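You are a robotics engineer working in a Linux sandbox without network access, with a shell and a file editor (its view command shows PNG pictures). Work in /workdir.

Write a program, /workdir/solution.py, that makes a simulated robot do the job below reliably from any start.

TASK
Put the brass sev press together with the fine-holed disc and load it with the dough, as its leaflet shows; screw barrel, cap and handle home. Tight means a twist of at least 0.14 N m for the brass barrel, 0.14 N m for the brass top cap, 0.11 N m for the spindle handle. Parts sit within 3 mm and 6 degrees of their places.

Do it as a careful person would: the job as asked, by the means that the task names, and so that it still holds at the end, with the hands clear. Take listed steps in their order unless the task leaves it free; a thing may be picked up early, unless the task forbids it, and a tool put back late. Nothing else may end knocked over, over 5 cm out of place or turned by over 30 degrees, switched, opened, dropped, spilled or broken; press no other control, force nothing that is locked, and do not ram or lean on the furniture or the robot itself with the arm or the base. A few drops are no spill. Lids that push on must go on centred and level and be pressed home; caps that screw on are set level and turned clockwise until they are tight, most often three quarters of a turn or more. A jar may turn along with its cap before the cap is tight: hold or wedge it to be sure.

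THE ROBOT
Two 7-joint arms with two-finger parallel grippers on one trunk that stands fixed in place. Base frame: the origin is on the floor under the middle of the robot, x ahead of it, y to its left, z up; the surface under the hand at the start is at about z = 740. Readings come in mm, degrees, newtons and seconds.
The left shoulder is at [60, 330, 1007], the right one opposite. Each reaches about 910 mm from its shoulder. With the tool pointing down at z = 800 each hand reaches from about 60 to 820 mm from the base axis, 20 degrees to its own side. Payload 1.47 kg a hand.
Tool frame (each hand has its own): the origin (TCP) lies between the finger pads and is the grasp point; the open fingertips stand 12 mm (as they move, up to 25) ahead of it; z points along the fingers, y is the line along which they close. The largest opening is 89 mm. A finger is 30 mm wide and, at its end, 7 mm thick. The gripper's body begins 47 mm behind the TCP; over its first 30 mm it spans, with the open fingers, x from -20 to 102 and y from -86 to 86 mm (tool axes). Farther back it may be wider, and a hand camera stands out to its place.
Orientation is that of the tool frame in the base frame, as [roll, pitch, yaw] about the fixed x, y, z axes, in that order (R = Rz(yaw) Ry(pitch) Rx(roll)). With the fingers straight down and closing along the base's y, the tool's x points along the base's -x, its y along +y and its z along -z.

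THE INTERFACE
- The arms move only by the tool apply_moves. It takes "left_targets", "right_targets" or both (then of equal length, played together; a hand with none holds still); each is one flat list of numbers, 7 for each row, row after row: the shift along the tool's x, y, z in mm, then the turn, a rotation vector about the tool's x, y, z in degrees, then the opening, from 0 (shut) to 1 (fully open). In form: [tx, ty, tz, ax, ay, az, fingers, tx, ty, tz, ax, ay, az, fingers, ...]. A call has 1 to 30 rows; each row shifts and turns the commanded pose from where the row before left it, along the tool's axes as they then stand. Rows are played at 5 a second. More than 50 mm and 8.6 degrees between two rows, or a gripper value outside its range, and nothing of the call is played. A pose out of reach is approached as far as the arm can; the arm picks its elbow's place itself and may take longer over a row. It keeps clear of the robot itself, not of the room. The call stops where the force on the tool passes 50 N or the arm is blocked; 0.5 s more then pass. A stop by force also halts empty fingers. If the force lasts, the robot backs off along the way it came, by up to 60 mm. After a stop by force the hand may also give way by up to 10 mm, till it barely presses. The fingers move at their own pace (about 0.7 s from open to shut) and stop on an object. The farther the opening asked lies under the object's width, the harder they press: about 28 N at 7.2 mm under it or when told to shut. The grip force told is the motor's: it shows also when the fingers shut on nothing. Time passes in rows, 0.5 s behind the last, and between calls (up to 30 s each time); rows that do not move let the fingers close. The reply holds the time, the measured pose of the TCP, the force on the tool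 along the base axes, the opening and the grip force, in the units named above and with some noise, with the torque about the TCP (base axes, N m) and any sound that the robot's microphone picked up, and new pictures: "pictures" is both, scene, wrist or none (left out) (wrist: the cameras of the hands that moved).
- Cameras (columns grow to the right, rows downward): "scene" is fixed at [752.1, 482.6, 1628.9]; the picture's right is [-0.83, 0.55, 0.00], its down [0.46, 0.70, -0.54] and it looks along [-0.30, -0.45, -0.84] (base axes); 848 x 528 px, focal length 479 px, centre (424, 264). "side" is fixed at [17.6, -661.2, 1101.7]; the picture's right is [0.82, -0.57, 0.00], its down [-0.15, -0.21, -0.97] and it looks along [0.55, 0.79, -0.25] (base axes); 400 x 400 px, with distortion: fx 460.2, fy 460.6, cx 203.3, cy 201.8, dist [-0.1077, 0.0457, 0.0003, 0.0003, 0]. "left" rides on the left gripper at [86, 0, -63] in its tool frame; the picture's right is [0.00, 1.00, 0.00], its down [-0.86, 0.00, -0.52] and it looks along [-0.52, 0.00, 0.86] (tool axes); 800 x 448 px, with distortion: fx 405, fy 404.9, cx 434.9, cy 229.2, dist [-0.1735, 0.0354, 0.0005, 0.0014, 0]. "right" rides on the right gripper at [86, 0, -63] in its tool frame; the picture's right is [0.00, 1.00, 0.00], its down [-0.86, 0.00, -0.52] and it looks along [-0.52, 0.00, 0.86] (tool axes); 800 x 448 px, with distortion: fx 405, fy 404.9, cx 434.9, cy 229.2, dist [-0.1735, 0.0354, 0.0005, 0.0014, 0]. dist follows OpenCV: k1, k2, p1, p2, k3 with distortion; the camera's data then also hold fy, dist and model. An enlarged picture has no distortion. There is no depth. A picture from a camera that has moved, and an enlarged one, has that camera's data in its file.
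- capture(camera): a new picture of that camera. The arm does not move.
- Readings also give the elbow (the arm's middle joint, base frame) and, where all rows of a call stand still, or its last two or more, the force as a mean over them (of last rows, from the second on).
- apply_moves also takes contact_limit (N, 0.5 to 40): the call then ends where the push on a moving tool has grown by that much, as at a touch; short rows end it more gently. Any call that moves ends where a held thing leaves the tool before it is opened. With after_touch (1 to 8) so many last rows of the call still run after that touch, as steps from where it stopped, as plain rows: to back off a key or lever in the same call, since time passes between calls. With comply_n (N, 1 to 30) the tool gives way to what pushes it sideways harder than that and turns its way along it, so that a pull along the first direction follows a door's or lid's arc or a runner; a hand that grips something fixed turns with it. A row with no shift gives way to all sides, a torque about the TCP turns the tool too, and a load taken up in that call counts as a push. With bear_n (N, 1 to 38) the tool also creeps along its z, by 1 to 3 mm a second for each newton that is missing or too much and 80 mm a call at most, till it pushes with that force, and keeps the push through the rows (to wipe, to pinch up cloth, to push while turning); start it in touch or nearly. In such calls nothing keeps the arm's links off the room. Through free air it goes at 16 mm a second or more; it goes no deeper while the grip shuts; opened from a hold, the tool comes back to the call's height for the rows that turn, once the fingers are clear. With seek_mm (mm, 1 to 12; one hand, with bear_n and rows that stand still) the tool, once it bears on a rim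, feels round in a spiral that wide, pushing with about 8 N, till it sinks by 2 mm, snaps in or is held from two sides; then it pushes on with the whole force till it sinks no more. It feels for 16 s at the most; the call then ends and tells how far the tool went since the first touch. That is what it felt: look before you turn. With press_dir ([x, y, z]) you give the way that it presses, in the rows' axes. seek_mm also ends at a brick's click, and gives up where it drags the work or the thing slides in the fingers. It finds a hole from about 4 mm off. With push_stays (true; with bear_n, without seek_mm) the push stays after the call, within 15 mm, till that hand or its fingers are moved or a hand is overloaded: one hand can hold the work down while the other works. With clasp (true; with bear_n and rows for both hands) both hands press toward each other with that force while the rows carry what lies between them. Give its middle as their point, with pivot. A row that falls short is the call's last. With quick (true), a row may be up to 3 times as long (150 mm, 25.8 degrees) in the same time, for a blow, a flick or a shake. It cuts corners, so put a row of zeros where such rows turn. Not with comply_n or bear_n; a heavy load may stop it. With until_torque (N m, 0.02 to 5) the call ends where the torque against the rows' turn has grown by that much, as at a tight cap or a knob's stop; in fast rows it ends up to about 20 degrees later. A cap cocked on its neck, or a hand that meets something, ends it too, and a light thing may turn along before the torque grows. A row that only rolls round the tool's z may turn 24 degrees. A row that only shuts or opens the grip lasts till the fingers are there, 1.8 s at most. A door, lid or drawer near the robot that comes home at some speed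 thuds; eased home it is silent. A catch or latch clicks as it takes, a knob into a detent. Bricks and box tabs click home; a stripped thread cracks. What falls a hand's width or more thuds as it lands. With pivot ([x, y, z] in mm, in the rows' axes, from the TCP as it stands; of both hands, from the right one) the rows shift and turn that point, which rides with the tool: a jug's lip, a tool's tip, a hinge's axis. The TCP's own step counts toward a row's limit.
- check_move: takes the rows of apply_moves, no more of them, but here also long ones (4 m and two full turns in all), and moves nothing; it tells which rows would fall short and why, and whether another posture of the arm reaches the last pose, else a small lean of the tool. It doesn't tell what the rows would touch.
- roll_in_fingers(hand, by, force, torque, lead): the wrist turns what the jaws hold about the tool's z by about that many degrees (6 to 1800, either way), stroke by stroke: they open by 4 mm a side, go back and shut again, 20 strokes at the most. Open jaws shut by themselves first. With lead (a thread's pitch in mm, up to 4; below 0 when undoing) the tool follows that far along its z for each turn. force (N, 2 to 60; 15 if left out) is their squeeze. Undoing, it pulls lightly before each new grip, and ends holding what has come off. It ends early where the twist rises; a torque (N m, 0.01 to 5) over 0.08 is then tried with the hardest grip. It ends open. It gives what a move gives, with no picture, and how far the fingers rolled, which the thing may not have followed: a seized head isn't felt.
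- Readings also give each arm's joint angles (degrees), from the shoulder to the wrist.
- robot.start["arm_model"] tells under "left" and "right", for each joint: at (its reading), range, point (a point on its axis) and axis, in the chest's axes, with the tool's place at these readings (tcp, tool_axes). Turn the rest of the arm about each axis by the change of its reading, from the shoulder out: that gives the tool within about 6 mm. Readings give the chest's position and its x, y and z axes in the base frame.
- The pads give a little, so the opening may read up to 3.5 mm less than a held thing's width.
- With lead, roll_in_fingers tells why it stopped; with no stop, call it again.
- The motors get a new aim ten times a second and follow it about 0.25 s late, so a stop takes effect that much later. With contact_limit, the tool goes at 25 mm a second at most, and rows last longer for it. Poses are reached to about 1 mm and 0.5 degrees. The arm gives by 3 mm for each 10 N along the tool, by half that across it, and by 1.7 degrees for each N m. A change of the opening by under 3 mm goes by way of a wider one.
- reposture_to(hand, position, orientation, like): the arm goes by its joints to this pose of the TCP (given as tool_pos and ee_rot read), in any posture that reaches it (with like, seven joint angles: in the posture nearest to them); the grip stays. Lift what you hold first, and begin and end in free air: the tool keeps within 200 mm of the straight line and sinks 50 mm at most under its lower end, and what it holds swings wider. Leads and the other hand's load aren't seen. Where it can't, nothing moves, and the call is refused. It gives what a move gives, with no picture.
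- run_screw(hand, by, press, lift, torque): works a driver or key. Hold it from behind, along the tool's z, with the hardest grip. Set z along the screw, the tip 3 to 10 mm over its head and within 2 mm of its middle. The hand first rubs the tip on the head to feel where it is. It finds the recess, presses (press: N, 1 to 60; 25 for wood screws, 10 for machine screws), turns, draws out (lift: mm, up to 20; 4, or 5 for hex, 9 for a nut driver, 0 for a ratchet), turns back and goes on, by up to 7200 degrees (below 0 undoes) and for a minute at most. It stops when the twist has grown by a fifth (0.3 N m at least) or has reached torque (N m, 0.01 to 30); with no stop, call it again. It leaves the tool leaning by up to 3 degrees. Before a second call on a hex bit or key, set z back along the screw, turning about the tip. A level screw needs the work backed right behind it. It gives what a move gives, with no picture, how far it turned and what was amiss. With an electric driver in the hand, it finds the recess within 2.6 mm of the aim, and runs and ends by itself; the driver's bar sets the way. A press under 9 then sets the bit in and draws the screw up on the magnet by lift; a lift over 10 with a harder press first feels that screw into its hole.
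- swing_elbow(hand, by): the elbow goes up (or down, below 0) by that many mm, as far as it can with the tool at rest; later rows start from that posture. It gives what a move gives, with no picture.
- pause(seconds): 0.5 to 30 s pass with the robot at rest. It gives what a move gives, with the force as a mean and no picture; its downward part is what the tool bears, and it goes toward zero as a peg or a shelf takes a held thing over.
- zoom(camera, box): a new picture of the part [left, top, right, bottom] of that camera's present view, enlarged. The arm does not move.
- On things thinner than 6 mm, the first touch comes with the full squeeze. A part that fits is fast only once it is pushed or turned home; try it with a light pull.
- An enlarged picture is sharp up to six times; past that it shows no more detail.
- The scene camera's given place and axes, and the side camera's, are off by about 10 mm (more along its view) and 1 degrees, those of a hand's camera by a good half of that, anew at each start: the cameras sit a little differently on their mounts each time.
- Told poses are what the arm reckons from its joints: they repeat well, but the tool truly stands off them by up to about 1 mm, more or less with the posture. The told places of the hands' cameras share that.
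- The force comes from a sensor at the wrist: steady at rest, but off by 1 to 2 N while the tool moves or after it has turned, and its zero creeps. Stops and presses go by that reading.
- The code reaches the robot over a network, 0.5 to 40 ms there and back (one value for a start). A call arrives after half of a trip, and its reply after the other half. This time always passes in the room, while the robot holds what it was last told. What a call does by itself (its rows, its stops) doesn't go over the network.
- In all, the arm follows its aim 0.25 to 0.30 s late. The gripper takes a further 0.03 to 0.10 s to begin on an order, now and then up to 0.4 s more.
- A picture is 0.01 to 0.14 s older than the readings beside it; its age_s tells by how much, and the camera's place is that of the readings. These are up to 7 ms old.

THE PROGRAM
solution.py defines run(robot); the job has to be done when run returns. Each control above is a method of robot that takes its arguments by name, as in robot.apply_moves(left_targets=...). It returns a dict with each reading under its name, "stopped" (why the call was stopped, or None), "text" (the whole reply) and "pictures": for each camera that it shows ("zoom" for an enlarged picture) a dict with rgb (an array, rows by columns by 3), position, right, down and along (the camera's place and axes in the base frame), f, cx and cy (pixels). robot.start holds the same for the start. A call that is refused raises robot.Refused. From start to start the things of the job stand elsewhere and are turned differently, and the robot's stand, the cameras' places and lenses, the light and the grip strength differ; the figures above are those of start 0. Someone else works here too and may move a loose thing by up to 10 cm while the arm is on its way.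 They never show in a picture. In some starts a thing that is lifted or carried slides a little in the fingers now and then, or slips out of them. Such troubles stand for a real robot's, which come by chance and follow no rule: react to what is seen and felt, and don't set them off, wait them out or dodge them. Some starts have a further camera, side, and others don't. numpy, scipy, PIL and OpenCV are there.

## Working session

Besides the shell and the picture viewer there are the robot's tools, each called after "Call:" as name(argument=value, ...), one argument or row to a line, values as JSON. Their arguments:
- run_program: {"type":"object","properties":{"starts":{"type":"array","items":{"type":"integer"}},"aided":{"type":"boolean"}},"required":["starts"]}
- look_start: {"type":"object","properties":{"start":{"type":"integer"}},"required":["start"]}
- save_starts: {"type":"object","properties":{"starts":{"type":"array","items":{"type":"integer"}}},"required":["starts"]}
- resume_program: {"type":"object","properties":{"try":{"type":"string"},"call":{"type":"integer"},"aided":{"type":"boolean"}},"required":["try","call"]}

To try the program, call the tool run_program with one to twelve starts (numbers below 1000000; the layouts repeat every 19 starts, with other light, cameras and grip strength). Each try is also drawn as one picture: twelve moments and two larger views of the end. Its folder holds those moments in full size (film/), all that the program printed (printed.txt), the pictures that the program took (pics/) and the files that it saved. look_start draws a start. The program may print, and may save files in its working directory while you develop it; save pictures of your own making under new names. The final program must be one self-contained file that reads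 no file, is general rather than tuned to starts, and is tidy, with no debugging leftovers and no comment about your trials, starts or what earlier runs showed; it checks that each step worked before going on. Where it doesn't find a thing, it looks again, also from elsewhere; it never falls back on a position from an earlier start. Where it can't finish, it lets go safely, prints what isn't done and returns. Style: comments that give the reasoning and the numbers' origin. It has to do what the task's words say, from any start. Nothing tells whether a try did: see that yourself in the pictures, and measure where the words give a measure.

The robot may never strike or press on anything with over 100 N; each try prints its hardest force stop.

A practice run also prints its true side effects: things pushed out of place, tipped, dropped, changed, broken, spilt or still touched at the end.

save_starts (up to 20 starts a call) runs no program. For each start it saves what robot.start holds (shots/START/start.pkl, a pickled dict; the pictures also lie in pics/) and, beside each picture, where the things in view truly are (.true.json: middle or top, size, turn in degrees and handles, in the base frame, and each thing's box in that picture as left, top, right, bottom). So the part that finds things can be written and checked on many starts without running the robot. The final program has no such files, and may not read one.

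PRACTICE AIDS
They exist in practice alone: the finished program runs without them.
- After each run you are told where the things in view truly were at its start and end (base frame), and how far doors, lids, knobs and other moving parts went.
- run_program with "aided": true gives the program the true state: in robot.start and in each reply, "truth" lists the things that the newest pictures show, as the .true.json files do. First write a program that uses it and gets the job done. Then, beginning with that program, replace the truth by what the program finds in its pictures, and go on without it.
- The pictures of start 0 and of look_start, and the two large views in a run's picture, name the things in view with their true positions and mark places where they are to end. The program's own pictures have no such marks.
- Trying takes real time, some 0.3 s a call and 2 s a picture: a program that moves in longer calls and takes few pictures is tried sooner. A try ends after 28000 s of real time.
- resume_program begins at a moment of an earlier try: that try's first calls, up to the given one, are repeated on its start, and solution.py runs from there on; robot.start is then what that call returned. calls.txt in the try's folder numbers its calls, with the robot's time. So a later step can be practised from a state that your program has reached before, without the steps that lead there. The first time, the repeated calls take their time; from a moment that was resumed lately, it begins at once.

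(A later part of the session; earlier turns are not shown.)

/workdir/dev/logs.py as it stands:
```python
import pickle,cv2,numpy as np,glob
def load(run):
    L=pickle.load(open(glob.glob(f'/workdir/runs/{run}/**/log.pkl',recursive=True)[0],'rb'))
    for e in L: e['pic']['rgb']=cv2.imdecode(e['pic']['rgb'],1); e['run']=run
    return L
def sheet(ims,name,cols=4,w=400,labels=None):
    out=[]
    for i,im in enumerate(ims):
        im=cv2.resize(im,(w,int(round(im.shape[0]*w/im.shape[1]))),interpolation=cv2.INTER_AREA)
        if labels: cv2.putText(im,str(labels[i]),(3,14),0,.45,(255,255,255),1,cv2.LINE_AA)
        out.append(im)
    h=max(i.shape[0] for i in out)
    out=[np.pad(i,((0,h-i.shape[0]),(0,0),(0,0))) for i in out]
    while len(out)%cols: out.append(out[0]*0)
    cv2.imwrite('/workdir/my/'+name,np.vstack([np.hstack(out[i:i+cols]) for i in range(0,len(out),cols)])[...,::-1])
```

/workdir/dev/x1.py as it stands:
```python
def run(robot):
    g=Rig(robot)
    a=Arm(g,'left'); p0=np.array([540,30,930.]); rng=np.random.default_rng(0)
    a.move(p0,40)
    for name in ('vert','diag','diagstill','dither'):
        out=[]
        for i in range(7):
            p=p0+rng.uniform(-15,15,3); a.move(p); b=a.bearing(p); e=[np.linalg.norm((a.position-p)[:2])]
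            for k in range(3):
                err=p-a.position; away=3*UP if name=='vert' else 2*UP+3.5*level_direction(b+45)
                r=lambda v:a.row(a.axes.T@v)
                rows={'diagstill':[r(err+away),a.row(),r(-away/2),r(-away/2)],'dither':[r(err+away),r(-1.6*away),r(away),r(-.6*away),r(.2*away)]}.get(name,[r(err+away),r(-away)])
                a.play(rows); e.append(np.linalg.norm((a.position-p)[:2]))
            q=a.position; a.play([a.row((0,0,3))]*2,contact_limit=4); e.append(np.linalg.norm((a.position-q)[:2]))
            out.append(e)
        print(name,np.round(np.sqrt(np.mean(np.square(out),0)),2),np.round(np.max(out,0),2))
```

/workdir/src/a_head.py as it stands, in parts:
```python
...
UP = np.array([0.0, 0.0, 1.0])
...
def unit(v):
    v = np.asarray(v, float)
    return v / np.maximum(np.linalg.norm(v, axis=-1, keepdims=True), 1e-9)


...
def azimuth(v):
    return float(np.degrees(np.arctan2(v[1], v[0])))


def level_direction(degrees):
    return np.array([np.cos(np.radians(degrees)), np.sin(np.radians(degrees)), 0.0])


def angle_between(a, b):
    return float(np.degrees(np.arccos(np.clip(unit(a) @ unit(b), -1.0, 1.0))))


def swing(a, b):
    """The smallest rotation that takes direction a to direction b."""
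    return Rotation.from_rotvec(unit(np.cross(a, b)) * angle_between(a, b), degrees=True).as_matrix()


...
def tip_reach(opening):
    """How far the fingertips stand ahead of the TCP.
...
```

View /workdir/my/s.png

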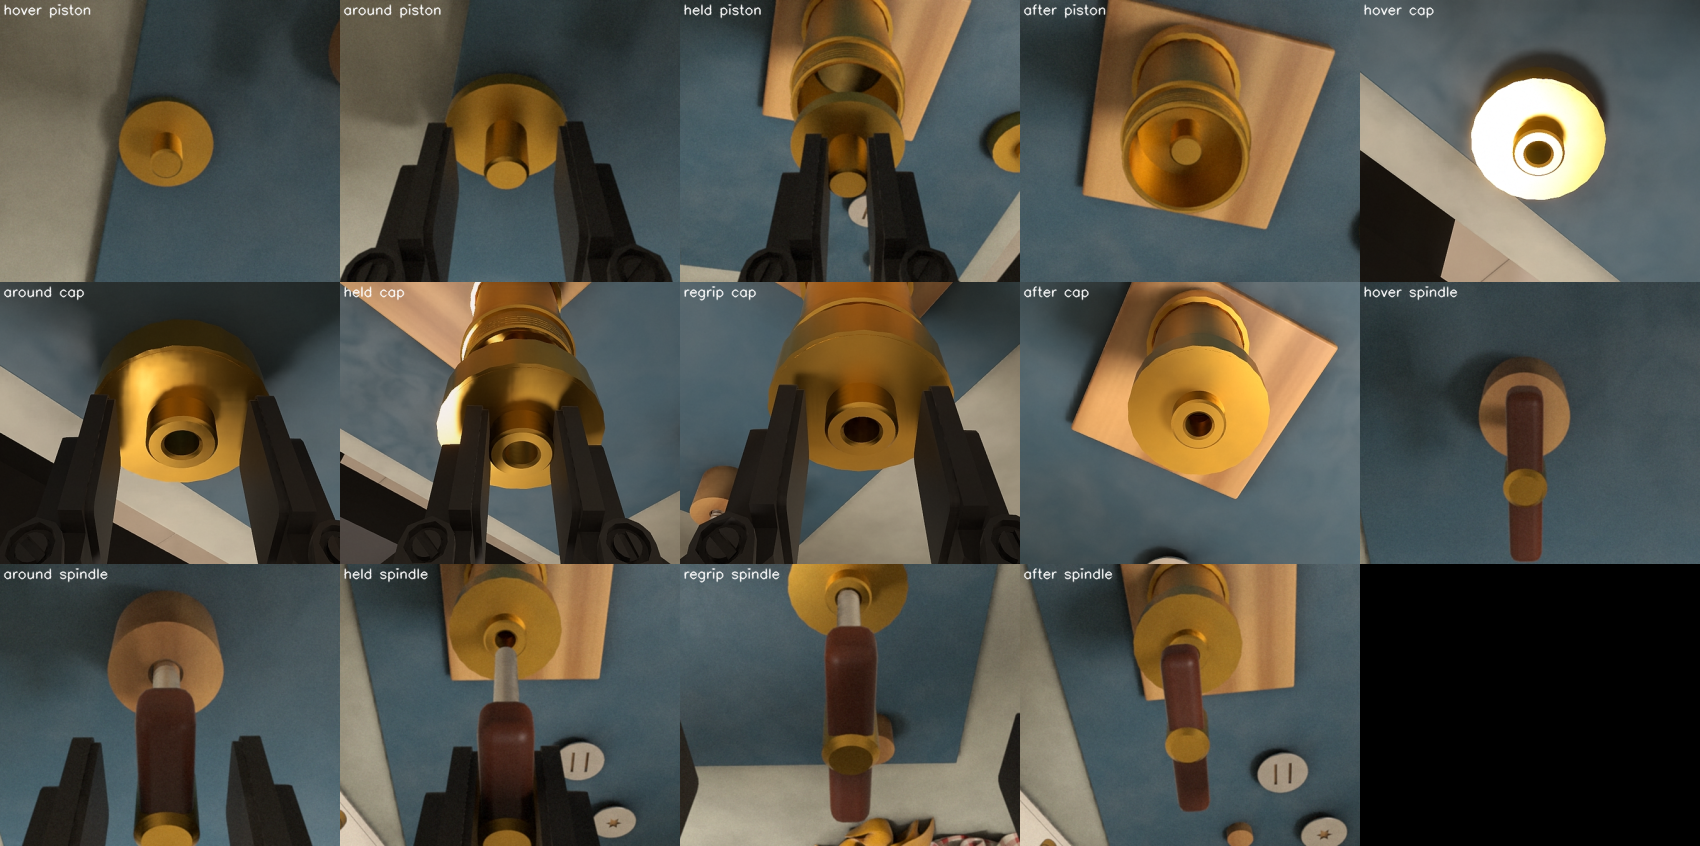

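```bash
cd /workdir && cat > src/b1_shapes.py <<'EOF'


# ----------------------------------------------------------------------------
# The parts' shapes
# ----------------------------------------------------------------------------

class Lathe:
    """A body of revolution, from its profile of (radius, height) points, outer wall upward.

    `faint` lists the corners that show no clear edge, such as those of a small
    chamfer. With `across_at` the body lies along x at that height, like a T-bar.
    """

    SPACING = 2.5   # mm between the points sampled on an edge
    CELLS = 10      # cells per mm in the map of the cross-section

    def __init__(self, profile, faint=(), across_at=None):
        self.profile = np.array(profile, float)
        self.axes = np.eye(3) if across_at is None else swing(UP, level_direction(0))
        self.origin = UP * (across_at or 0.0)
        self.corner = np.array([-1.0, self.profile[:, 1].min() - 1.0])
        cells = np.round((self.profile - self.corner) * self.CELLS).astype(np.int32)
        cells[self.profile[:, 0] == 0, 0] = 0
        section = cv2.fillPoly(np.zeros(cells.max(0)[::-1] + self.CELLS, np.uint8), [cells], 1)
        # Shaved by 0.3 mm so that a body doesn't hide its own outline.
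        self.section = cv2.erode(section, np.ones((7, 7), np.uint8)) > 0
        points, tangents = [], []
        for index, (radius, height) in enumerate(self.profile):
            if radius and index not in faint:
                angles = np.linspace(0, 2 * np.pi, int(2 * np.pi * radius / self.SPACING) + 12, endpoint=False)
                outward = np.column_stack([np.cos(angles), np.sin(angles), 0 * angles])
                points.append(outward * radius + UP * height)
                tangents.append(np.cross(UP, outward))
        self.circles = points, tangents

    def outline(self, eye):
        """Points and tangents on the circular edges and on the silhouette, as seen from an eye."""
        eye = (eye - self.origin) @ self.axes
        points, tangents = map(list, self.circles)
        for (radius, low), (_, high) in zip(self.profile, self.profile[1:]):
            if high - low > 4.0 and np.hypot(*eye[:2]) > radius:
                heights = np.arange(low + 1.0, high - 0.9, self.SPACING)
                spread = np.degrees(np.arccos(radius / np.hypot(*eye[:2])))
                for side in (-spread, spread):
                    points.append(level_direction(azimuth(eye) + side) * radius + np.outer(heights, UP))
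                    tangents.append(np.tile(UP, (len(heights), 1)))
        return np.vstack(points) @ self.axes.T + self.origin, np.vstack(tangents) @ self.axes.T

    def contains(self, points):
        local = (points - self.origin) @ self.axes
        rows, columns = self.section.shape
        column = np.clip((np.hypot(local[..., 0], local[..., 1]) - self.corner[0]) * self.CELLS, 0, columns - 1)
        row = np.clip((local[..., 2] - self.corner[1]) * self.CELLS, 0, rows - 1)
        return self.section[row.astype(int), column.astype(int)]


# Sizes in mm, as measured on the parts. Each stands on height 0, the way up that
# the leaflet shows.
SHAPES = {
    "ring": [Lathe([(18.5, 0), (29.4, 0), (29.4, 22), (27, 22), (27, 20), (25.6, 20), (25.6, 8), (18.5, 8)],
                   faint=[4])],
    "disc": [Lathe([(0, 0), (24.5, 0), (24.5, 2), (0, 2)])],
    "barrel": [Lathe([(22.5, 0), (25, 0), (25, 78), (27.5, 78), (27.5, 82), (25, 82), (25, 95), (22.5, 95)])],
    "dough": [Lathe([(0, 0), (17, 0), (20, 4), (20, 56), (17, 60), (0, 60)])],
    "piston": [Lathe([(0, 0), (21.5, 0), (21.5, 5), (7, 5), (7, 24), (6, 25), (0, 25)])],
    "cap": [Lathe([(25.5, 0), (29.4, 0), (29.4, 17), (10.5, 17), (10.5, 25), (9.5, 26), (6, 26), (5, 25),
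                   (5, 13), (25.5, 13)])],
    "handle": [Lathe([(0, 0), (4, 0), (4, 82), (8, 82), (8, 103), (7, 104), (0, 104)]),
               Lathe([(0, -35), (6.3, -34), (6.3, 34), (0, 35)], across_at=94.0)],
}


class Part:
    """A part at a pose: `foot` is the middle of its underside, the third of its axes points to its top."""

    def __init__(self, name, foot, axes=np.eye(3)):
        self.name = name
        self.foot = np.array(foot, float)
        self.axes = axes
        self.bodies = SHAPES[name]
        self.radius, self.height = self.bodies[0].profile.max(0)
        self.support = 0.0      # the share of its outline that a picture bore out

    @property
    def up(self):
        return self.axes[:, 2]

    @property
    def tilt(self):
        return angle_between(self.up, UP)

    @property
    def middle(self):
        return self.at(self.height / 2)

    @property
    def top(self):
        return self.at(self.height)

    def at(self, height):
        return self.foot + self.up * height

    def moved(self, shift, turn=(0, 0, 0)):
        """A copy that is shifted, and turned about its middle by a rotation vector."""
        axes = Rotation.from_rotvec(turn, degrees=True).as_matrix() @ self.axes
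        return Part(self.name, self.middle + shift - axes[:, 2] * self.height / 2, axes)

    def contains(self, points):
        local = (points - self.foot) @ self.axes
        return np.any([body.contains(local) for body in self.bodies], axis=0)

    def outline(self, view, others=()):
        """Points and tangents of the edges that a view should show."""
        outlines = [body.outline((view.position - self.foot) @ self.axes) for body in self.bodies]
        points, tangents = (np.vstack(items) @ self.axes.T for items in zip(*outlines))
        points += self.foot
        seen = view.shows(points)
        points, tangents = points[seen], tangents[seen]
        # Walks along each line of sight in steps finer than the thinnest wall.
        sight = points[:, None] + unit(view.position - points)[:, None] * np.arange(1.0, 130.0, 2.0)[:, None]
        seen = ~np.any([part.contains(sight).any(1) for part in (self, *others)], axis=0)
        return points[seen], tangents[seen]
EOF
cat > src/b2_vision.py <<'EOF'


# ----------------------------------------------------------------------------
# Seeing
# ----------------------------------------------------------------------------

def sample(image, pixels):
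    """An image's values at a two-dimensional array of pixel positions; zero outside it."""
    return cv2.remap(image, pixels.astype(np.float32), None, cv2.INTER_LINEAR)


def gradients(rgb, blur):
    """The colour's slopes along columns and rows, as multiples of the picture's grain."""
    # Shaded brass is as dark as the board, so hue has to count for more than brightness.
    colour = cv2.cvtColor(rgb.astype(np.float32) / 255, cv2.COLOR_RGB2Lab) * np.float32([1.0, 1.0, 1.5])
    colour = cv2.GaussianBlur(colour, (0, 0), blur)
    across, down = (cv2.Sobel(colour, cv2.CV_32F, *order, scale=1 / 8) for order in ((1, 0), (0, 1)))
    grain = np.median(np.sqrt((across ** 2 + down ** 2).sum(2))) + np.float32(0.08)
    return across / grain, down / grain


class View:
    """A picture together with the camera that took it."""

    def __init__(self, picture, arm=None):
        self.rgb = np.ascontiguousarray(picture["rgb"])
        self.focal = np.array([picture["f"], picture.get("fy") or picture["f"]])
        self.centre = np.array([picture["cx"], picture["cy"]]) - 0.5
        self.distortion = np.array(picture.get("dist", np.zeros(5)), float)
        self.position = np.array(picture["position"], float)
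        self.axes = np.column_stack([picture[key] for key in ("right", "down", "along")])
        self.told = self.position, self.axes
        self.tool = arm and (arm.position, arm.axes, arm.width)
        self.slopes = gradients(self.rgb, 1.0)
        self.edge_maps = {}
        if arm:
            self.set_mount(arm.mount)

    def set_mount(self, mount):
        axes = self.tool[1]
        self.position = self.told[0] + axes @ mount[:3]
        self.axes = Rotation.from_rotvec(axes @ mount[3:], degrees=True).as_matrix() @ self.told[1]

    def project(self, points):
        local = (points - self.position) @ self.axes
        depth = np.maximum(local[..., 2], 1.0)
        x, y = local[..., 0] / depth, local[..., 1] / depth
        if self.distortion.any():
            k1, k2, p1, p2, k3 = self.distortion
            square = np.minimum(x * x + y * y, 3.0)
            gain = 1 + square * (k1 + square * (k2 + square * k3)) + 2 * (p1 * y + p2 * x)
            x, y = x * gain + p2 * square, y * gain + p1 * square
        return np.stack([x, y], axis=-1) * self.focal + self.centre

    def scale(self, point):
        """Pixels per mm at a point."""
        return self.focal[0] / np.linalg.norm(point - self.position)

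    def shows(self, points):
        """Which points lie inside the picture and not behind the hand's own fingers."""
        pixels = self.project(points)
        seen = np.all((pixels > 4) & (pixels < np.array(self.rgb.shape[1::-1]) - 5), axis=-1)
        if self.tool:
            position, axes, width = self.tool
            eye, local = (self.position - position) @ axes, (points - position) @ axes
            # Slices through the fingers, which taper to their tips: x, and how far short of the tip they end.
            for x, short in ((17.0, 22.0), (12.0, 7.0), (8.0, -1.0), (0.0, -1.0), (-8.0, -1.0), (-17.0, 22.0)):
                share = (eye[0] - x) / np.maximum(eye[0] - local[..., :1], 1e-6)
                crossing = eye + share * (local - eye)
                behind_tip = tip_reach(width) - crossing[..., 2]
                outside = np.abs(crossing[..., 1]) - width / 2
                thickness = np.interp(behind_tip, (17.0, 18.0, 38.0, 42.0), (8.5, 14.0, 15.0, 40.0))
                seen &= ~((share[..., 0] < 1) & (behind_tip > short) & (outside > -1.0) & (outside < thickness))
        return seen

    def normals(self, points, tangents):
        along = unit(self.project(points + 0.1 * tangents) - self.project(points))
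        return along[:, ::-1] * [-1.0, 1.0]

    def edge_map(self, shrink):
        """For each pixel of the shrunk picture, the cosine and sine of twice its edge's angle, faded if weak."""
        if shrink not in self.edge_maps:
            small = cv2.resize(self.rgb, None, fx=1 / shrink, fy=1 / shrink, interpolation=cv2.INTER_AREA)
            across, down = gradients(small, 0.6)
            xx, yy, xy = (across ** 2).sum(2), (down ** 2).sum(2), (across * down).sum(2)
            self.edge_maps[shrink] = np.dstack([xx - yy, 2 * xy]) / (xx + yy + 4.0 ** 2)[..., None]
        return self.edge_maps[shrink]


def grid(reach, step, directions=np.eye(3)[:2]):
    """Shifts that fill a square (or cube) along the given directions."""
    steps = np.arange(-int(reach / step), int(reach / step) + 1) * step
    return np.stack(np.meshgrid(*[steps] * len(directions)), -1).reshape(-1, len(directions)) @ directions


def edge_scores(view, part, shifts, others=()):
    """How well the picture's edges run along a part's outline (-1 to 1), for each shift of the part."""
    points, tangents = part.outline(view, others)
    if len(points) < 15:
        return np.zeros(len(shifts))
    x, y = view.normals(points, tangents).T
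    # About 1.5 pixels a mm: an edge is then felt from a mm or two away.
    shrink = max(1, round(view.scale(part.middle) / 1.5))
    pixels = (view.project(points + shifts[:, None]) + 0.5) / shrink - 0.5
    return (sample(view.edge_map(shrink), pixels) * np.column_stack([x * x - y * y, 2 * x * y])).sum(2).mean(1)


class EdgeMatch:
    """The edges that a view shows within some mm of a part's outline."""

    def __init__(self, view, part, reach, others=()):
        points, tangents = part.outline(view, others)
        self.view = view
        self.scale = view.scale(part.middle)
        self.support = 0.0
        self.local, self.pixels, self.normals = np.zeros((0, 3)), np.zeros((0, 2)), np.zeros((0, 2))
        if len(points) < 15:
            return
        pixels, normals = view.project(points), view.normals(points, tangents)
        shares = np.linspace(-1, 1, 41)
        offsets = shares * max(reach * self.scale, 1.2)
        across, down = (sample(slope, pixels[:, None] + normals[:, None] * offsets[:, None]) for slope in view.slopes)
        x, y = normals.T[:, :, None, None]
        strength = np.linalg.norm(across * x + down * y, axis=2)
        sideways = np.linalg.norm(across * y - down * x, axis=2)
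        # An edge is a peak well above the grain that runs the outline's way; near ones are preferred.
        peaks = (strength > 2.0) & (strength > 2.0 * sideways)
        peaks[:, 1:-1] &= (strength[:, 1:-1] >= strength[:, :-2]) & (strength[:, 1:-1] > strength[:, 2:])
        peaks[:, [0, -1]] = False
        best = np.argmax(peaks * strength / (strength + 4.0) * (1 - 0.6 * shares ** 2), axis=1)
        found = peaks.any(1)
        self.support = float(found.mean())
        self.local = (points[found] - part.foot) @ part.axes
        self.pixels = (pixels + normals * offsets[best, None])[found]
        self.normals = normals[found]

    def misfit(self, part):
        """How far the outline of the part, so placed, lies off each edge, in mm."""
        pixels = self.view.project(self.local @ part.axes.T + part.foot)
        return ((pixels - self.pixels) * self.normals).sum(1) / self.scale


def softened(misfit, reach):
    """Misfits in units of about 0.3 mm, flattened so that stray edges barely pull."""
    knee = reach / 3
    return np.sign(misfit) * np.sqrt(np.log1p((misfit / knee) ** 2)) * knee / 0.3


def fit(views, guess, leeway, others=(), reaches=(2.0, 1.2, 0.7, 0.5)):
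    """Moves a part onto the edges in some views.

    `leeway` is how far off the guess may well be: mm along x, y, z, degrees about them.
    """
    def placed(change):
        return guess.moved(*np.split(change * leeway, 2))

    def residuals(change):
        part = placed(change)
        return np.concatenate([softened(match.misfit(part), reach) for match in matches] + [change])

    change = np.zeros(6)
    for reach in reaches:
        matches = [EdgeMatch(view, placed(change), reach, others) for view in views]
        change = least_squares(residuals, change, method="lm", diff_step=1e-4, max_nfev=50).x
    part = placed(change)
    part.support = np.mean([EdgeMatch(view, part, reaches[-1], others).support for view in views])
    return part
EOF
cat > dev/vis.py <<'EOF'
import types,time
from logs import *
for f in sorted(glob.glob('/workdir/src/[ab]*.py')): exec(open(f).read())
np.set_printoptions(precision=2,suppress=True,linewidth=170)
KEY=dict(ring='ring',disc='fine',barrel='barrel',dough='dough',piston='piston',cap='cap',handle='spindle')
NAME={v:k for k,v in KEY.items()}
def mkview(e,mount=np.zeros(6)):
    return View(e['pic'],types.SimpleNamespace(position=e['pos'],axes=e['axes'],width=e['width'],mount=np.array(mount,float)))
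def tr(e,n): return [t for k,t in e['truth'].items() if KEY.get(n,n) in k][0]
def true_part(e,n):
    t=tr(e,n); p=Part(n,[0,0,0],Rotation.from_euler('z',t['yaw'],degrees=True).as_matrix()); return p.moved(np.array(t['centre'])-p.middle)
def draw(v,parts,crop=True,up=1):
    im=cv2.resize(v.rgb,None,fx=up,fy=up,interpolation=cv2.INTER_CUBIC); U=[]
    for p,c in zip(parts,[(255,0,255),(0,255,0),(0,255,255),(255,0,0)]*9):
        pts,_=p.outline(v,[q for q in parts if q is not p]); uv=(v.project(pts)+.5)*up-.5; U.append(uv)
        for u in uv: cv2.circle(im,tuple(np.round(u*16).astype(int)),16,c,-1,cv2.LINE_AA,4)
    if crop and len(U[0]):
        c=(U[0].min(0)+U[0].max(0))/2; h=np.ptp(U[0],axis=0).max()*.56
        im=cv2.getRectSubPix(im,(int(2*h),int(2*h)),tuple(c))
    return im
EOF
cd dev && cat > t1.py <<'EOF'
from vis import *
L=load('016_start40'); ims=[];lab=[]
for e in L:
    w=e['tag'].split()
    if w[0]=='calib' and len(ims)<3: n='ring'
    elif w[0] in('hover','around'): n=NAME[w[1]]
    else: continue
    t=time.time(); v=mkview(e); p=true_part(e,n); G=grid(10,1.25,np.eye(3)); s=edge_scores(v,p,G); q=fit([v],p.moved(G[s.argmax()]),np.array([3,3,3,.3,.3,2]))
    print(n,e['side'],'%.2f %.2f'%(s.max(),q.support),e['axes'].T@(p.foot-q.foot),'%.1fs'%(time.time()-t)); ims.append(draw(v,[q],up=2)); lab.append(n)
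sheet(ims,'s.png',5,340,lab)
EOF
python t1.py
```

```text
ring right 0.68 0.75 [ 5.74  3.1  -2.92] 0.7s
ring right 0.77 0.76 [ 4.25  2.2  -2.82] 0.4s
ring right 0.68 0.75 [ 3.83  1.11 -1.69] 0.4s
disc left 0.98 0.88 [ 0.14 -3.95 -2.56] 0.1s
disc left 0.94 0.97 [ 0.65 -3.69 -1.35] 0.1s
barrel left 0.88 0.86 [-1.24 -4.48 -0.98] 0.4s
barrel left 0.78 0.73 [-0.5  -3.52 -0.32] 0.3s
dough right 0.73 0.70 [ 5.43  3.13 -4.58] 0.3s
dough right 0.71 0.70 [ 5.02  1.92 -2.64] 0.2s
piston right 0.71 0.75 [3.53 2.81 2.43] 0.2s
piston right 0.74 0.72 [ 4.81  1.61 -0.92] 0.2s
cap left 0.86 0.71 [-1.23 -3.59 -1.56] 0.3s
cap left 0.73 0.71 [-1.54 -3.67  0.57] 0.3s
handle right 0.68 0.55 [-3.29  2.41  9.24] 0.2s
handle right 0.45 0.44 [ 3.81  1.15 -0.02] 0.2s
```

View /workdir/my/s.png

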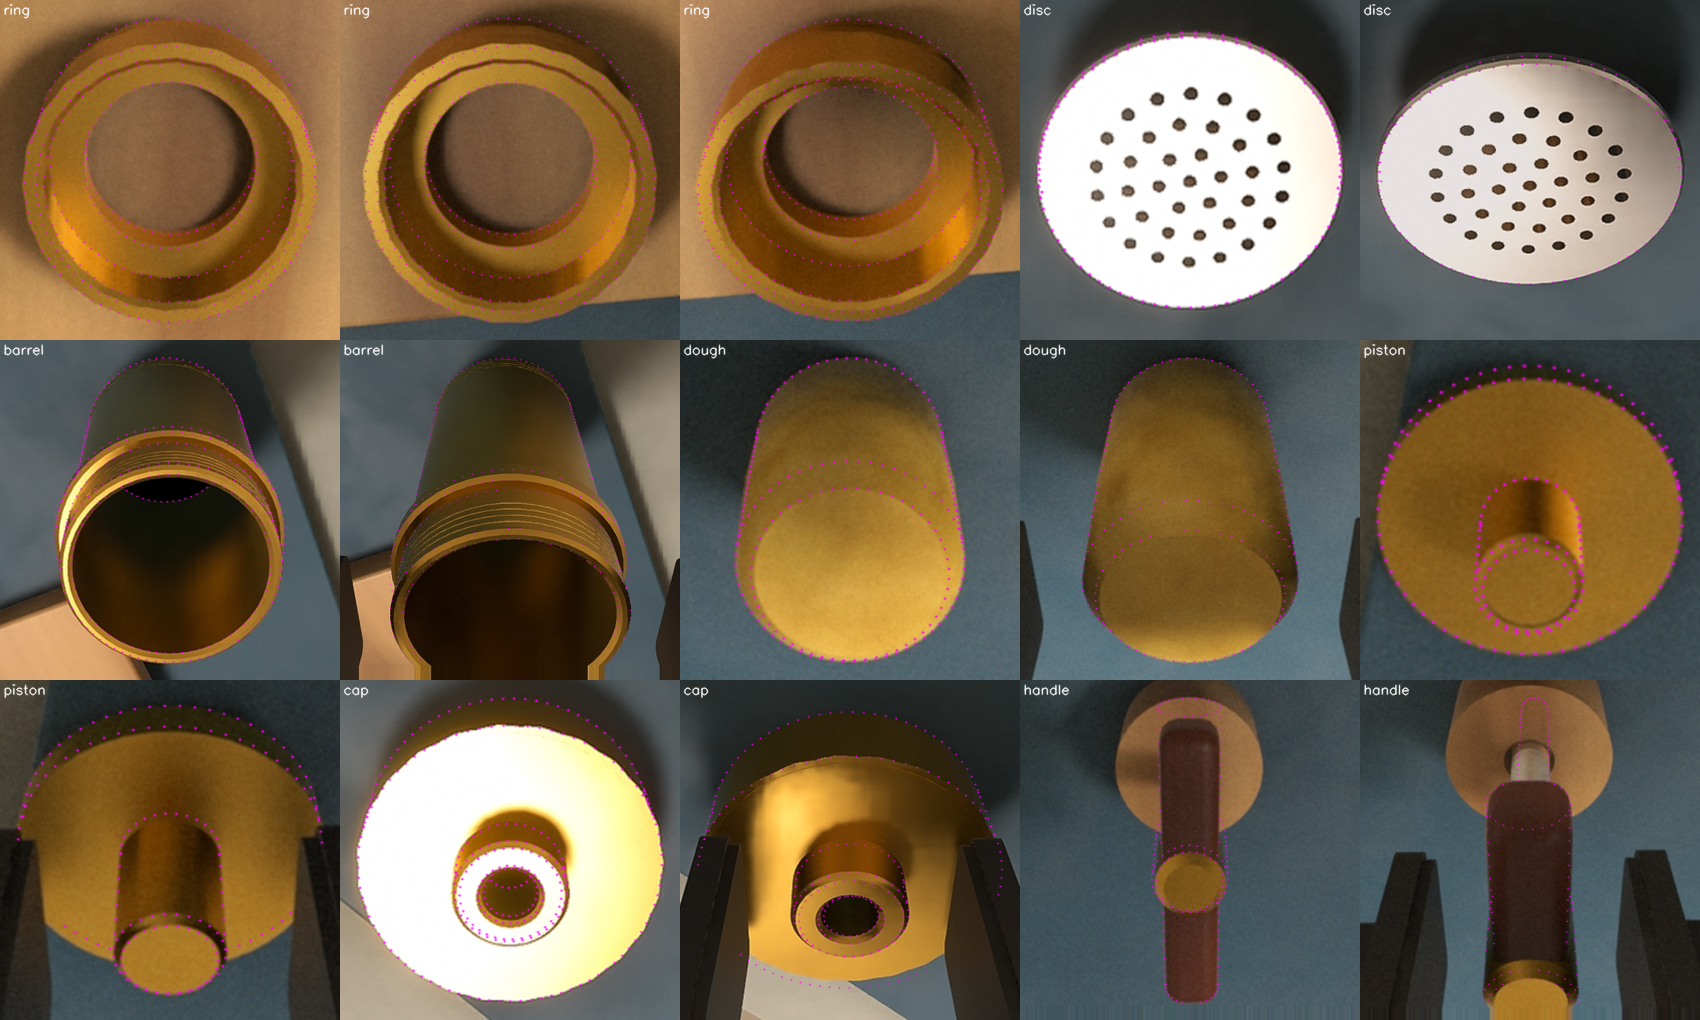

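```bash
cd /workdir && cat >> src/b2_vision.py <<'EOF'


def fit_mount(views, sightings, ring):
    """How a hand's camera truly sits, from views of the ring and where each alone placed it.

    Returns the mount and the ring, whose height is taken as known.
    """
    def residuals(change):
        for view in views:
            view.set_mount(change[:6] * leeway)
        moved = ring.moved([*change[6:], 0.0])
        return np.concatenate([softened(match.misfit(moved), reach) for match in matches] + [change[:6]])

    leeway = np.repeat([5.0, 0.6], 3)   # the stated error of a hand camera's mount
    change = np.zeros(8)
    for reach in (30.0, 1.0, 0.6):
        matches = [EdgeMatch(view, sighting, min(reach, 1.0)) for view, sighting in zip(views, sightings)]
        change = least_squares(residuals, change, method="lm").x
        residuals(change)
        sightings = [ring.moved([*change[6:], 0.0])] * len(views)
    ring = sightings[0]
    ring.support = min(EdgeMatch(view, ring, 1.0).support for view in views)
    return change[:6] * leeway, ring
EOF
cd dev && cat > cal.py <<'EOF'
from vis import *
RUNS=[d.split('/')[-1] for d in sorted(glob.glob('/workdir/runs/016_*'))]+['015_start0','015_start3','015_start7']
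M={}
for run in RUNS:
    L=load(run); o=[]
    for side in('left','right'):
        E=[e for e in L if e['tag']=='calib' and e['side']==side]; V=[mkview(e) for e in E]; S=[]
        for e,v in zip(E,V):
            p=true_part(e,'ring'); G=grid(14,1.0); s=edge_scores(v,p,G); S.append(fit([v],p.moved(G[s.argmax()]),np.array([3,3,5,.5,.5,0])))
        m,r=fit_mount(V,S,p); M[run,side]=m
        d=np.array([fit([v],r,np.array([3,3,3,.1,.1,0])).foot-r.foot for v in V])
        o.append('%s sup %.2f err %s spread %s'%(np.round(m,1),r.support,np.round((r.foot-p.foot)[:2],1),np.round(np.abs(d).max(0),1)))
    print(run[4:],*o)
pickle.dump(M,open('mounts.pkl','wb'))
EOF
time python cal.py | tr -s ' '
```

```text
start12 [-2.8 -2.2 1.7 0.6 0.1 0.1] sup 0.93 err [ 0.3 -0.5] spread [0.3 0.9 1.7] [-1.2 4.5 -5.8 0.2 0.7 -0.1] sup 0.64 err [ 0.5 -0.4] spread [0.9 1.2 2.4]
start16 [-1.1 1.8 1.2 -0.1 -0.3 -0.2] sup 0.92 err [0.7 0.4] spread [0.9 1.1 2. ] [-6.1 -0.4 -5.9 -0.4 2.3 0.2] sup 0.51 err [-2.7 -0.1] spread [0.9 3.6 9.2]
start24 [-2.1 0.4 -5.3 0.6 1.8 0.6] sup 0.62 err [-0.5 -0.2] spread [0.6 3.1 8.4] [ 5.5 4.6 6.8 0.9 -0.5 0. ] sup 0.69 err [ 1. -0.2] spread [0.5 2.5 4.8]
start28 [-3.1 -1.5 -6.2 0.9 1.1 -0. ] sup 0.57 err [ 0.3 -0.8] spread [0.8 2.4 3.5] [ 3.9 -0.6 -1.1 0.3 -0.6 -0.2] sup 0.93 err [0.2 0.9] spread [0.5 0.8 1.5]
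start3 [-11.9 1.6 5.9 0.3 -0.8 0.3] sup 0.69 err [1. 0.9] spread [1.6 1.7 4.7] [-2.7 -1.1 4.9 -0.4 -0.3 0. ] sup 0.90 err [0.7 0. ] spread [0.7 0.9 1.6]
start33 [-6.9 1.2 -4.2 0.2 1. 0.1] sup 0.59 err [-0.4 -2.8] spread [1.2 1.7 4. ] [-9.5 -7.1 -6.7 -0.6 1.7 0.2] sup 0.60 err [ 0.5 -0.1] spread [1.4 2.2 8.3]
start36 [-4.8 5.1 -7.7 0.6 2.5 -0.2] sup 0.67 err [-0.7 1.4] spread [0.9 0.5 1.7] [-7.2 -0.6 5.7 0. 0.5 0.4] sup 0.93 err [-0.9 0.8] spread [0.3 0.4 1.4]
start40 [ 0.8 -3.6 -0.3 0.1 -0.4 -0.2] sup 0.92 err [0.8 0.2] spread [0.7 0.9 1.9] [ 4.9 0.2 -1.9 -0.6 -0.1 0.2] sup 0.89 err [0.5 0.7] spread [0.1 0.5 1. ]
start0 [ 6.5 -4. -0.7 -0.4 -0.8 -0.5] sup 0.92 err [-0.1 0.7] spread [0.7 1.1 1.3] [-9.1 2. -9.2 0.7 2.1 0.9] sup 0.57 err [-2.1 0.1] spread [0.8 0.7 2.6]
start3 [-14.3 1.9 6.7 0.7 -0.3 -0.3] sup 0.67 err [0.1 0.5] spread [0.9 0.7 3.2] [-3.2 -4. 2.9 -1. 0. -0.8] sup 0.95 err [0.7 0.2] spread [0.1 0.5 1.3]
start7 [ 4.7 -3.4 -1.5 -0.2 -0.8 -0.4] sup 0.94 err [-0.3 -0.7] spread [0.4 0.5 0.9] [ 7.5 -2.4 -8.5 -0.6 0.2 -0.6] sup 0.93 err [-0.2 -0.1] spread [0.4 0.6 1.3]
real	0m46.418s
user	0m46.353s
sys	0m0.456s
```

```bash
cd /workdir && python - <<'EOF'
s=open('src/b2_vision.py').read()
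s=s.replace('''class EdgeMatch:''','''def slide(view, part, shifts, others=()):
    """The part at whichever of the shifts fits the picture best."""
    scores = edge_scores(view, part, shifts, others)
    part = part.moved(shifts[scores.argmax()])
    part.support = scores.max()
    return part


def sight_grid(view, part, reach, depth):
    """Shifts of a part across the line of sight and, more coarsely, along it."""
    along = grid(depth, 2.5, unit([view.position - part.middle]))
    return (grid(reach, 1.0)[:, None] + along).reshape(-1, 3)


class EdgeMatch:''')
open('src/b2_vision.py','w').write(s)
s=open('dev/cal.py').read()
s=s.replace("G=grid(14,1.0); s=edge_scores(v,p,G); S.append(fit([v],p.moved(G[s.argmax()]),","q=slide(v,p,grid(25,1.25)); q=slide(v,q,sight_grid(v,q,6,16)); S.append(fit([v],q,")
open('dev/cal.py','w').write(s)
EOF
cd dev; cat > geo.py <<'EOF'
from vis import *
import sys
M=pickle.load(open('mounts.pkl','rb'))
def collect(n,tags,runs,extra=None):
    D=[]
    for run in runs:
        for e in load(run):
            if e['tag'] in tags and tr(e,n)['tilt']<2:
                v=mkview(e,M[run,e['side']]); p=true_part(e,n); z={'ring':764,'disc':762}.get(n,750); known=e['tag'].split()[0] in('hover','around','calib','touch')
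                if known: p.foot[2]=z
                q=slide(v,p,sight_grid(v,p,3,3)); v.edge_maps={}; D.append([v,q,p,known])
    return D
def bundle(n,D,prof,faint,frozen=(),others=lambda q:(),rest=[]):
    prof=np.array(prof,float)
    for it,reach in enumerate((1.5,1.2,.9,.7,.5,.5)):
        SHAPES[n]=[Lathe(prof,faint)]+rest
        R=np.unique(prof[:,0]); Z=np.unique(prof[:,1]); k=len(R)+len(Z); H=np.eye(k)*1.; g=np.zeros(k); sup=[]
        H[len(R),len(R)]=1e9
        for z in frozen: i=len(R)+np.abs(Z-z).argmin(); H[i,i]=1e9
        for d in D:
            v,q,p,known=d; q=Part(n,q.foot,q.axes); q=fit([v],q,np.array([2,2,2,.3,.3,.1]),others(q),reaches=(reach,reach)); d[1]=q
            m=EdgeMatch(v,q,reach,others(q)); r=m.misfit(q); loc=m.local.copy(); rad=np.hypot(*loc[:,:2].T); J=[]; sup.append(m.support)
            for x in R: m.local=loc+.01*(np.abs(rad-x)<1e-4)[:,None]*unit(loc*[1,1,0]); J.append((m.misfit(q)-r)/.01)
            for x in Z: m.local=loc+.01*(np.abs(loc[:,2]-x)<1e-4)[:,None]*UP; J.append((m.misfit(q)-r)/.01)
            m.local=loc
            for c in np.eye(6)[:5]*.01: J.append((m.misfit(q.moved(c[:3],c[3:]))-r)/.01)
            J=np.array(J).T; w=1/(1+(r/(reach/3))**2)/.3**2; A=J.T@(J*w[:,None]); b=J.T@(r*w)
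            pw=np.array([1,1,4 if known else 1,8 if known else 1,8 if known else 1.]); A[k:,k:]+=np.diag(pw); b[k:]+=pw*np.r_[q.foot-p.foot,np.degrees([-q.up[1],q.up[0]])]
            S=A[:k,k:]@np.linalg.inv(A[k:,k:]); H+=A[:k,:k]-S@A[k:,:k]; g+=b[:k]-S@b[k:]
        dx=-np.linalg.solve(H,g)
        prof=np.array([[r+dx[np.searchsorted(R,r)],z+dx[len(R)+np.searchsorted(Z,z)]] for r,z in prof])
    dz=[d[1].foot[2]-d[2].foot[2] for d in D if d[3]]
    print(n,len(D),[tuple(x) for x in np.round(prof,2).tolist()],'sup %.2f min %.2f dz %.2f +- %.2f'%(np.mean(sup),np.min(sup),np.mean(dz),np.std(dz)))
RUNS=sorted({k[0] for k in M})
if __name__=='__main__':
    D=collect('ring',('calib','touch'),RUNS[2:9])
    bundle('ring',D,SHAPES['ring'][0].profile,[4],frozen=[22])
EOF
python cal.py >/dev/null; python geo.py
```

```text
ring 82 [(18.03, 0.0), (29.57, 0.0), (29.57, 22.0), (26.7, 22.0), (26.7, 20.79), (25.49, 20.79), (25.49, 7.93), (18.03, 7.93)] sup 0.88 min 0.76 dz 0.14 +- 0.67
```

```bash
cd /workdir && python - <<'EOF'
s=open('src/b1_shapes.py').read()
s=s.replace("[(18.5, 0), (29.4, 0), (29.4, 22), (27, 22), (27, 20), (25.6, 20), (25.6, 8), (18.5, 8)]","[(18, 0), (29.55, 0), (29.55, 22), (26.7, 22), (26.7, 20.8), (25.5, 20.8), (25.5, 8), (18, 8)]")
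open('src/b1_shapes.py','w').write(s)
EOF
cd dev; python cal.py | tr -s ' ' | sed 's/\[[^]]*\] sup/sup/g'; cat > geo2.py <<'EOF'
from geo import *
def tags(n): return [k+' '+KEY[n] for k in('hover','around','lifted','watch')]
RR=RUNS[:3]+RUNS[5:]
bundle('disc',collect('disc',tags('disc'),RR),[(0,0),(24.5,0),(24.5,2),(0,2)],[])
bundle('barrel',collect('barrel',tags('barrel')+['after barrel','tight barrel'],RR),[(22.5,0),(24.99,0),(24.99,78),(27.5,78),(27.5,82),(25,82),(25,95),(22.5,95)],[],frozen=[95])
bundle('dough',collect('dough',tags('dough'),RR),[(0,0),(17,0),(20,4),(20,56),(17,60),(0,60)],[],frozen=[60])
bundle('piston',collect('piston',tags('piston')+['held piston'],RR),[(0,0),(21.5,0),(21.5,5),(7,5),(7,24),(6.2,25),(0,25)],[])
bundle('cap',collect('cap',tags('cap')+['after cap','tight cap'],RR),[(25.5,0),(29.5,0),(29.5,16),(10.5,16),(10.5,25),(9.5,26),(5.6,26),(4.6,24.9),(4.6,13),(25.5,13)],[8,9])
EOF
python geo2.py
```

```text
start12 sup 0.93 err [ 0.3 -0.5] spread [0.1 0.3 0.5] sup 0.92 err [ 0.7 -0.4] spread [0.1 0.2 0.6]
start16 sup 0.92 err [0.7 0.5] spread [0.2 0.5 0.8] sup 0.89 err [-1.5 0.1] spread [0.4 0.6 1. ]
start24 sup 0.91 err [0.1 0. ] spread [0.1 0.2 0.6] sup 0.91 err [ 0.6 -0.3] spread [0.1 0.2 0.6]
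start28 sup 0.92 err [0.1 0.6] spread [0.3 0.2 0.7] sup 0.91 err [0.2 0.9] spread [0.1 0.3 0.7]
start3 sup 0.91 err [0.4 0.8] spread [0.8 0.2 0.5] sup 0.91 err [ 0.8 -0.1] spread [0.4 0.7 0.6]
start33 sup 0.90 err [-0.6 -1.2] spread [0.1 0.2 0.5] sup 0.92 err [-0.1 0.2] spread [0.1 0.2 0.6]
start36 sup 0.91 err [-0.6 1.4] spread [0.3 0.2 0.4] sup 0.94 err [-0.8 0.8] spread [0.1 0.2 0.3]
start40 sup 0.91 err [0.9 0.3] spread [0.5 0.3 0.6] sup 0.89 err [0.6 0.7] spread [0.1 0.3 0.7]
start0 sup 0.89 err [-0. 0.7] spread [0.6 0.7 1.4] sup 0.94 err [-0.6 0.3] spread [0.3 0.1 0.4]
start3 sup 0.94 err [-0.1 1.1] spread [0.2 0.1 0.5] sup 0.94 err [0.7 0. ] spread [0.1 0.3 0.8]
start7 sup 0.91 err [-0.3 -0.7] spread [0.3 0.3 0.7] sup 0.92 err [-0.2 -0.2] spread [0.2 0.3 0.4]
disc 30 [(0.0, 0.0), (24.56, 0.0), (24.56, 1.42), (0.0, 1.42)] sup 0.93 min 0.59 dz -0.16 +- 0.69
barrel 47 [(22.18, 0.0), (25.1, 0.0), (25.1, 79.72), (27.54, 79.72), (27.54, 81.26), (25.07, 81.26), (25.07, 95.0), (22.18, 95.0)] sup 0.84 min 0.58 dz -0.75 +- 0.39
dough 26 [(0.0, 0.0), (16.15, 0.0), (19.84, 4.15), (19.84, 55.57), (16.15, 60.0), (0.0, 60.0)] sup 0.80 min 0.54 dz 0.06 +- 0.64
piston 21 [(0.0, 0.0), (21.81, 0.0), (21.81, 6.07), (7.11, 6.07), (7.11, 23.36), (6.11, 24.36), (0.0, 24.36)] sup 0.92 min 0.87 dz 0.18 +- 0.49
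cap 25 [(25.5, 0.0), (29.55, 0.0), (29.55, 16.06), (11.08, 16.06), (11.08, 25.14), (10.05, 26.06), (6.32, 26.06), (5.42, 24.96), (5.42, 13.0), (25.5, 13.0)] sup 0.92 min 0.87 dz 0.01 +- 0.40
```

```bash
cd /workdir && python - <<'EOF'
s=open('src/b1_shapes.py').read()
i=s.index('    "disc": [L'); j=s.index('}\n\n\nclass Part')
s=s[:i]+'''    "disc": [Lathe([(0, 0), (24.55, 0), (24.55, 1.5), (0, 1.5)])],
    "barrel": [Lathe([(22.2, 0), (25.1, 0), (25.1, 79.2), (27.55, 79.2), (27.55, 80.8), (25.1, 80.8),
                      (25.1, 94.5), (22.2, 94.5)], faint=[0, 2])],
    "dough": [Lathe([(0, 0), (16.1, 0), (19.85, 4.3), (19.85, 55.7), (16.1, 60), (0, 60)])],
    "piston": [Lathe([(0, 0), (21.8, 0), (21.8, 6.1), (7.1, 6.1), (7.1, 23.4), (6.1, 24.4), (0, 24.4)])],
    "cap": [Lathe([(25.5, 0), (29.55, 0), (29.55, 16), (11.1, 16), (11.1, 25), (10.05, 26), (6.3, 26),
                   (5.4, 25), (5.4, 12), (25.5, 12)])],
    "handle": [Lathe([(0, 0), (4.9, 0), (4.9, 84), (8, 84), (8, 103), (7, 104), (0, 104)]),
               Lathe([(0, -35), (6.3, -34), (6.3, 34), (0, 35)], across_at=94.0)],
    "stand": [Lathe([(6, 0), (20, 0), (20, 30), (6, 30)])],
'''+s[j:]
open('src/b1_shapes.py','w').write(s)
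EOF
cd dev; cat > t2.py <<'EOF'
from geo import *
ims=[]
def stand(q): return [Part('stand',[*q.foot[:2],750])] if q.foot[2]<760 else []
e=[e for e in load('015_start3') if e['tag']=='watch barrel'][0]; v=mkview(e,M[e['run'],e['side']]); q=fit([v],slide(v,true_part(e,'barrel'),grid(3,1,np.eye(3))),np.array([2,2,2,1,1,0])); ims.append(draw(v,[q],up=2))
for run in('016_start3','016_start24'):
  seen=set()
  for e in load(run):
    if e['tag'] in('hover spindle','lifted spindle','after spindle','around spindle','survey') and e['tag'] not in seen and len(ims)<10:
        seen.add(e['tag']); v=mkview(e,M[run,e['side']]); q=true_part(e,'handle'); q=fit([v],q,np.array([.5,.5,.1,.5,.5,1]),stand(q)); ims.append(draw(v,[q]+stand(q),up=2 if e['tag']!='survey' else 6))
sheet(ims,'s.png',5,340)
bundle('barrel',collect('barrel',['hover barrel','around barrel','watch barrel','lifted barrel'],RUNS),SHAPES['barrel'][0].profile,[0,2])
EOF
python t2.py
```

```text
barrel 37 [(22.32, 0.0), (25.12, 0.0), (25.12, 78.69), (27.8, 78.69), (27.8, 79.05), (25.12, 79.05), (25.12, 93.7), (22.32, 93.7)] sup 0.92 min 0.64 dz 0.06 +- 0.48
```

View /workdir/my/s.png

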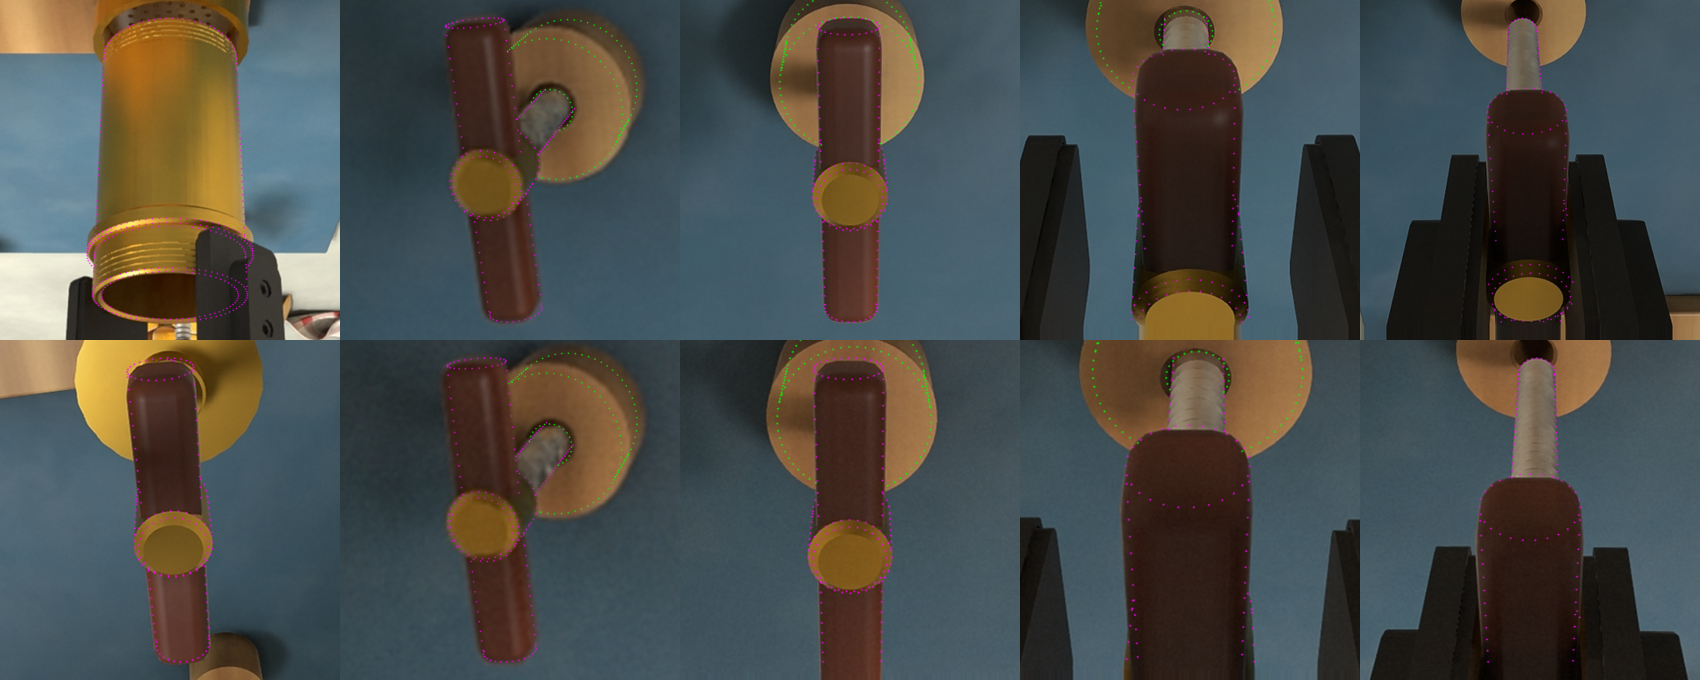

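```bash
cd /workdir/dev; cat > geo3.py <<'EOF'
from geo import *
import geo
SHAPES['stand']=[Lathe([(6.5,0),(22,0),(22,30),(6.5,30)])]
def stand(q): return [Part('stand',[*q.foot[:2],750])] if q.foot[2]<760 else ([Part('cap',[*q.foot[:2],858])] if 855<q.foot[2]<880 else [])
RR=[r for r in RUNS if r.startswith('016')]
bar=[Lathe([(0,-35),(4,-35),(6.5,-33),(6.5,33),(4,35),(0,35)],faint=[2,3],across_at=94.)]
SHAPES['handle']=[Lathe([(0,0),(3.9,0),(4.9,1),(4.9,84),(8,84),(8,102),(6,104),(0,104)])]+bar
D=collect('handle',['hover spindle','lifted spindle','after spindle','around spindle','held spindle','tight spindle'],RR)
bundle('handle',D,SHAPES['handle'][0].profile,[],others=stand,rest=bar)
for at in (92,93,94,95,96):
  o=[]
  for r,l,f in ((6.2,34,[]),(6.5,34,[]),(6.8,34,[]),(6.5,33,[]),(6.5,35,[])):
    SHAPES['handle']=[SHAPES['handle'][0],Lathe([(0,-l),(r,-l),(r,l),(0,l)],faint=f,across_at=at)]
    o.append(np.mean([EdgeMatch(d[0],Part('handle',d[1].foot,d[1].axes),.5,stand(d[1])).support for d in D]))
  print(at,np.array(o))
S=[[d[0],stand(d[1])[0],stand(d[1])[0],True] for d in D if d[3]]; H={id(s[0]):d[1] for s,d in zip(S,[d for d in D if d[3]])}
bundle('stand',S,SHAPES['stand'][0].profile,[0],frozen=[30])
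bundle('barrel',collect('barrel',['hover barrel','around barrel','watch barrel','lifted barrel'],RUNS),[(22.3,0),(25.1,0),(25.1,75.5),(27.7,75.5),(27.7,79.5),(25.1,79.5),(25.1,94),(22.3,94)],[0,2])
EOF
python geo3.py
```

```text
handle 36 [(0.0, 0.21), (5.12, 0.21), (5.03, -0.06), (5.03, 83.5), (8.01, 83.5), (8.01, 101.53), (6.07, 103.65), (0.0, 103.65)] sup 0.77 min 0.67 dz 1.19 +- 0.99
92 [0.6  0.66 0.67 0.67 0.67]
93 [0.62 0.69 0.69 0.72 0.68]
94 [0.68 0.72 0.69 0.73 0.68]
95 [0.7  0.74 0.7  0.72 0.68]
96 [0.67 0.69 0.66 0.69 0.71]
stand 12 [(6.79, 0.0), (22.14, 0.0), (22.14, 30.0), (6.79, 30.0)] sup 0.81 min 0.75 dz -0.06 +- 0.39
barrel 37 [(22.31, 0.0), (25.12, 0.0), (25.12, 74.77), (27.77, 74.77), (27.77, 78.85), (25.12, 78.85), (25.12, 93.75), (22.31, 93.75)] sup 0.89 min 0.68 dz 0.06 +- 0.47
```

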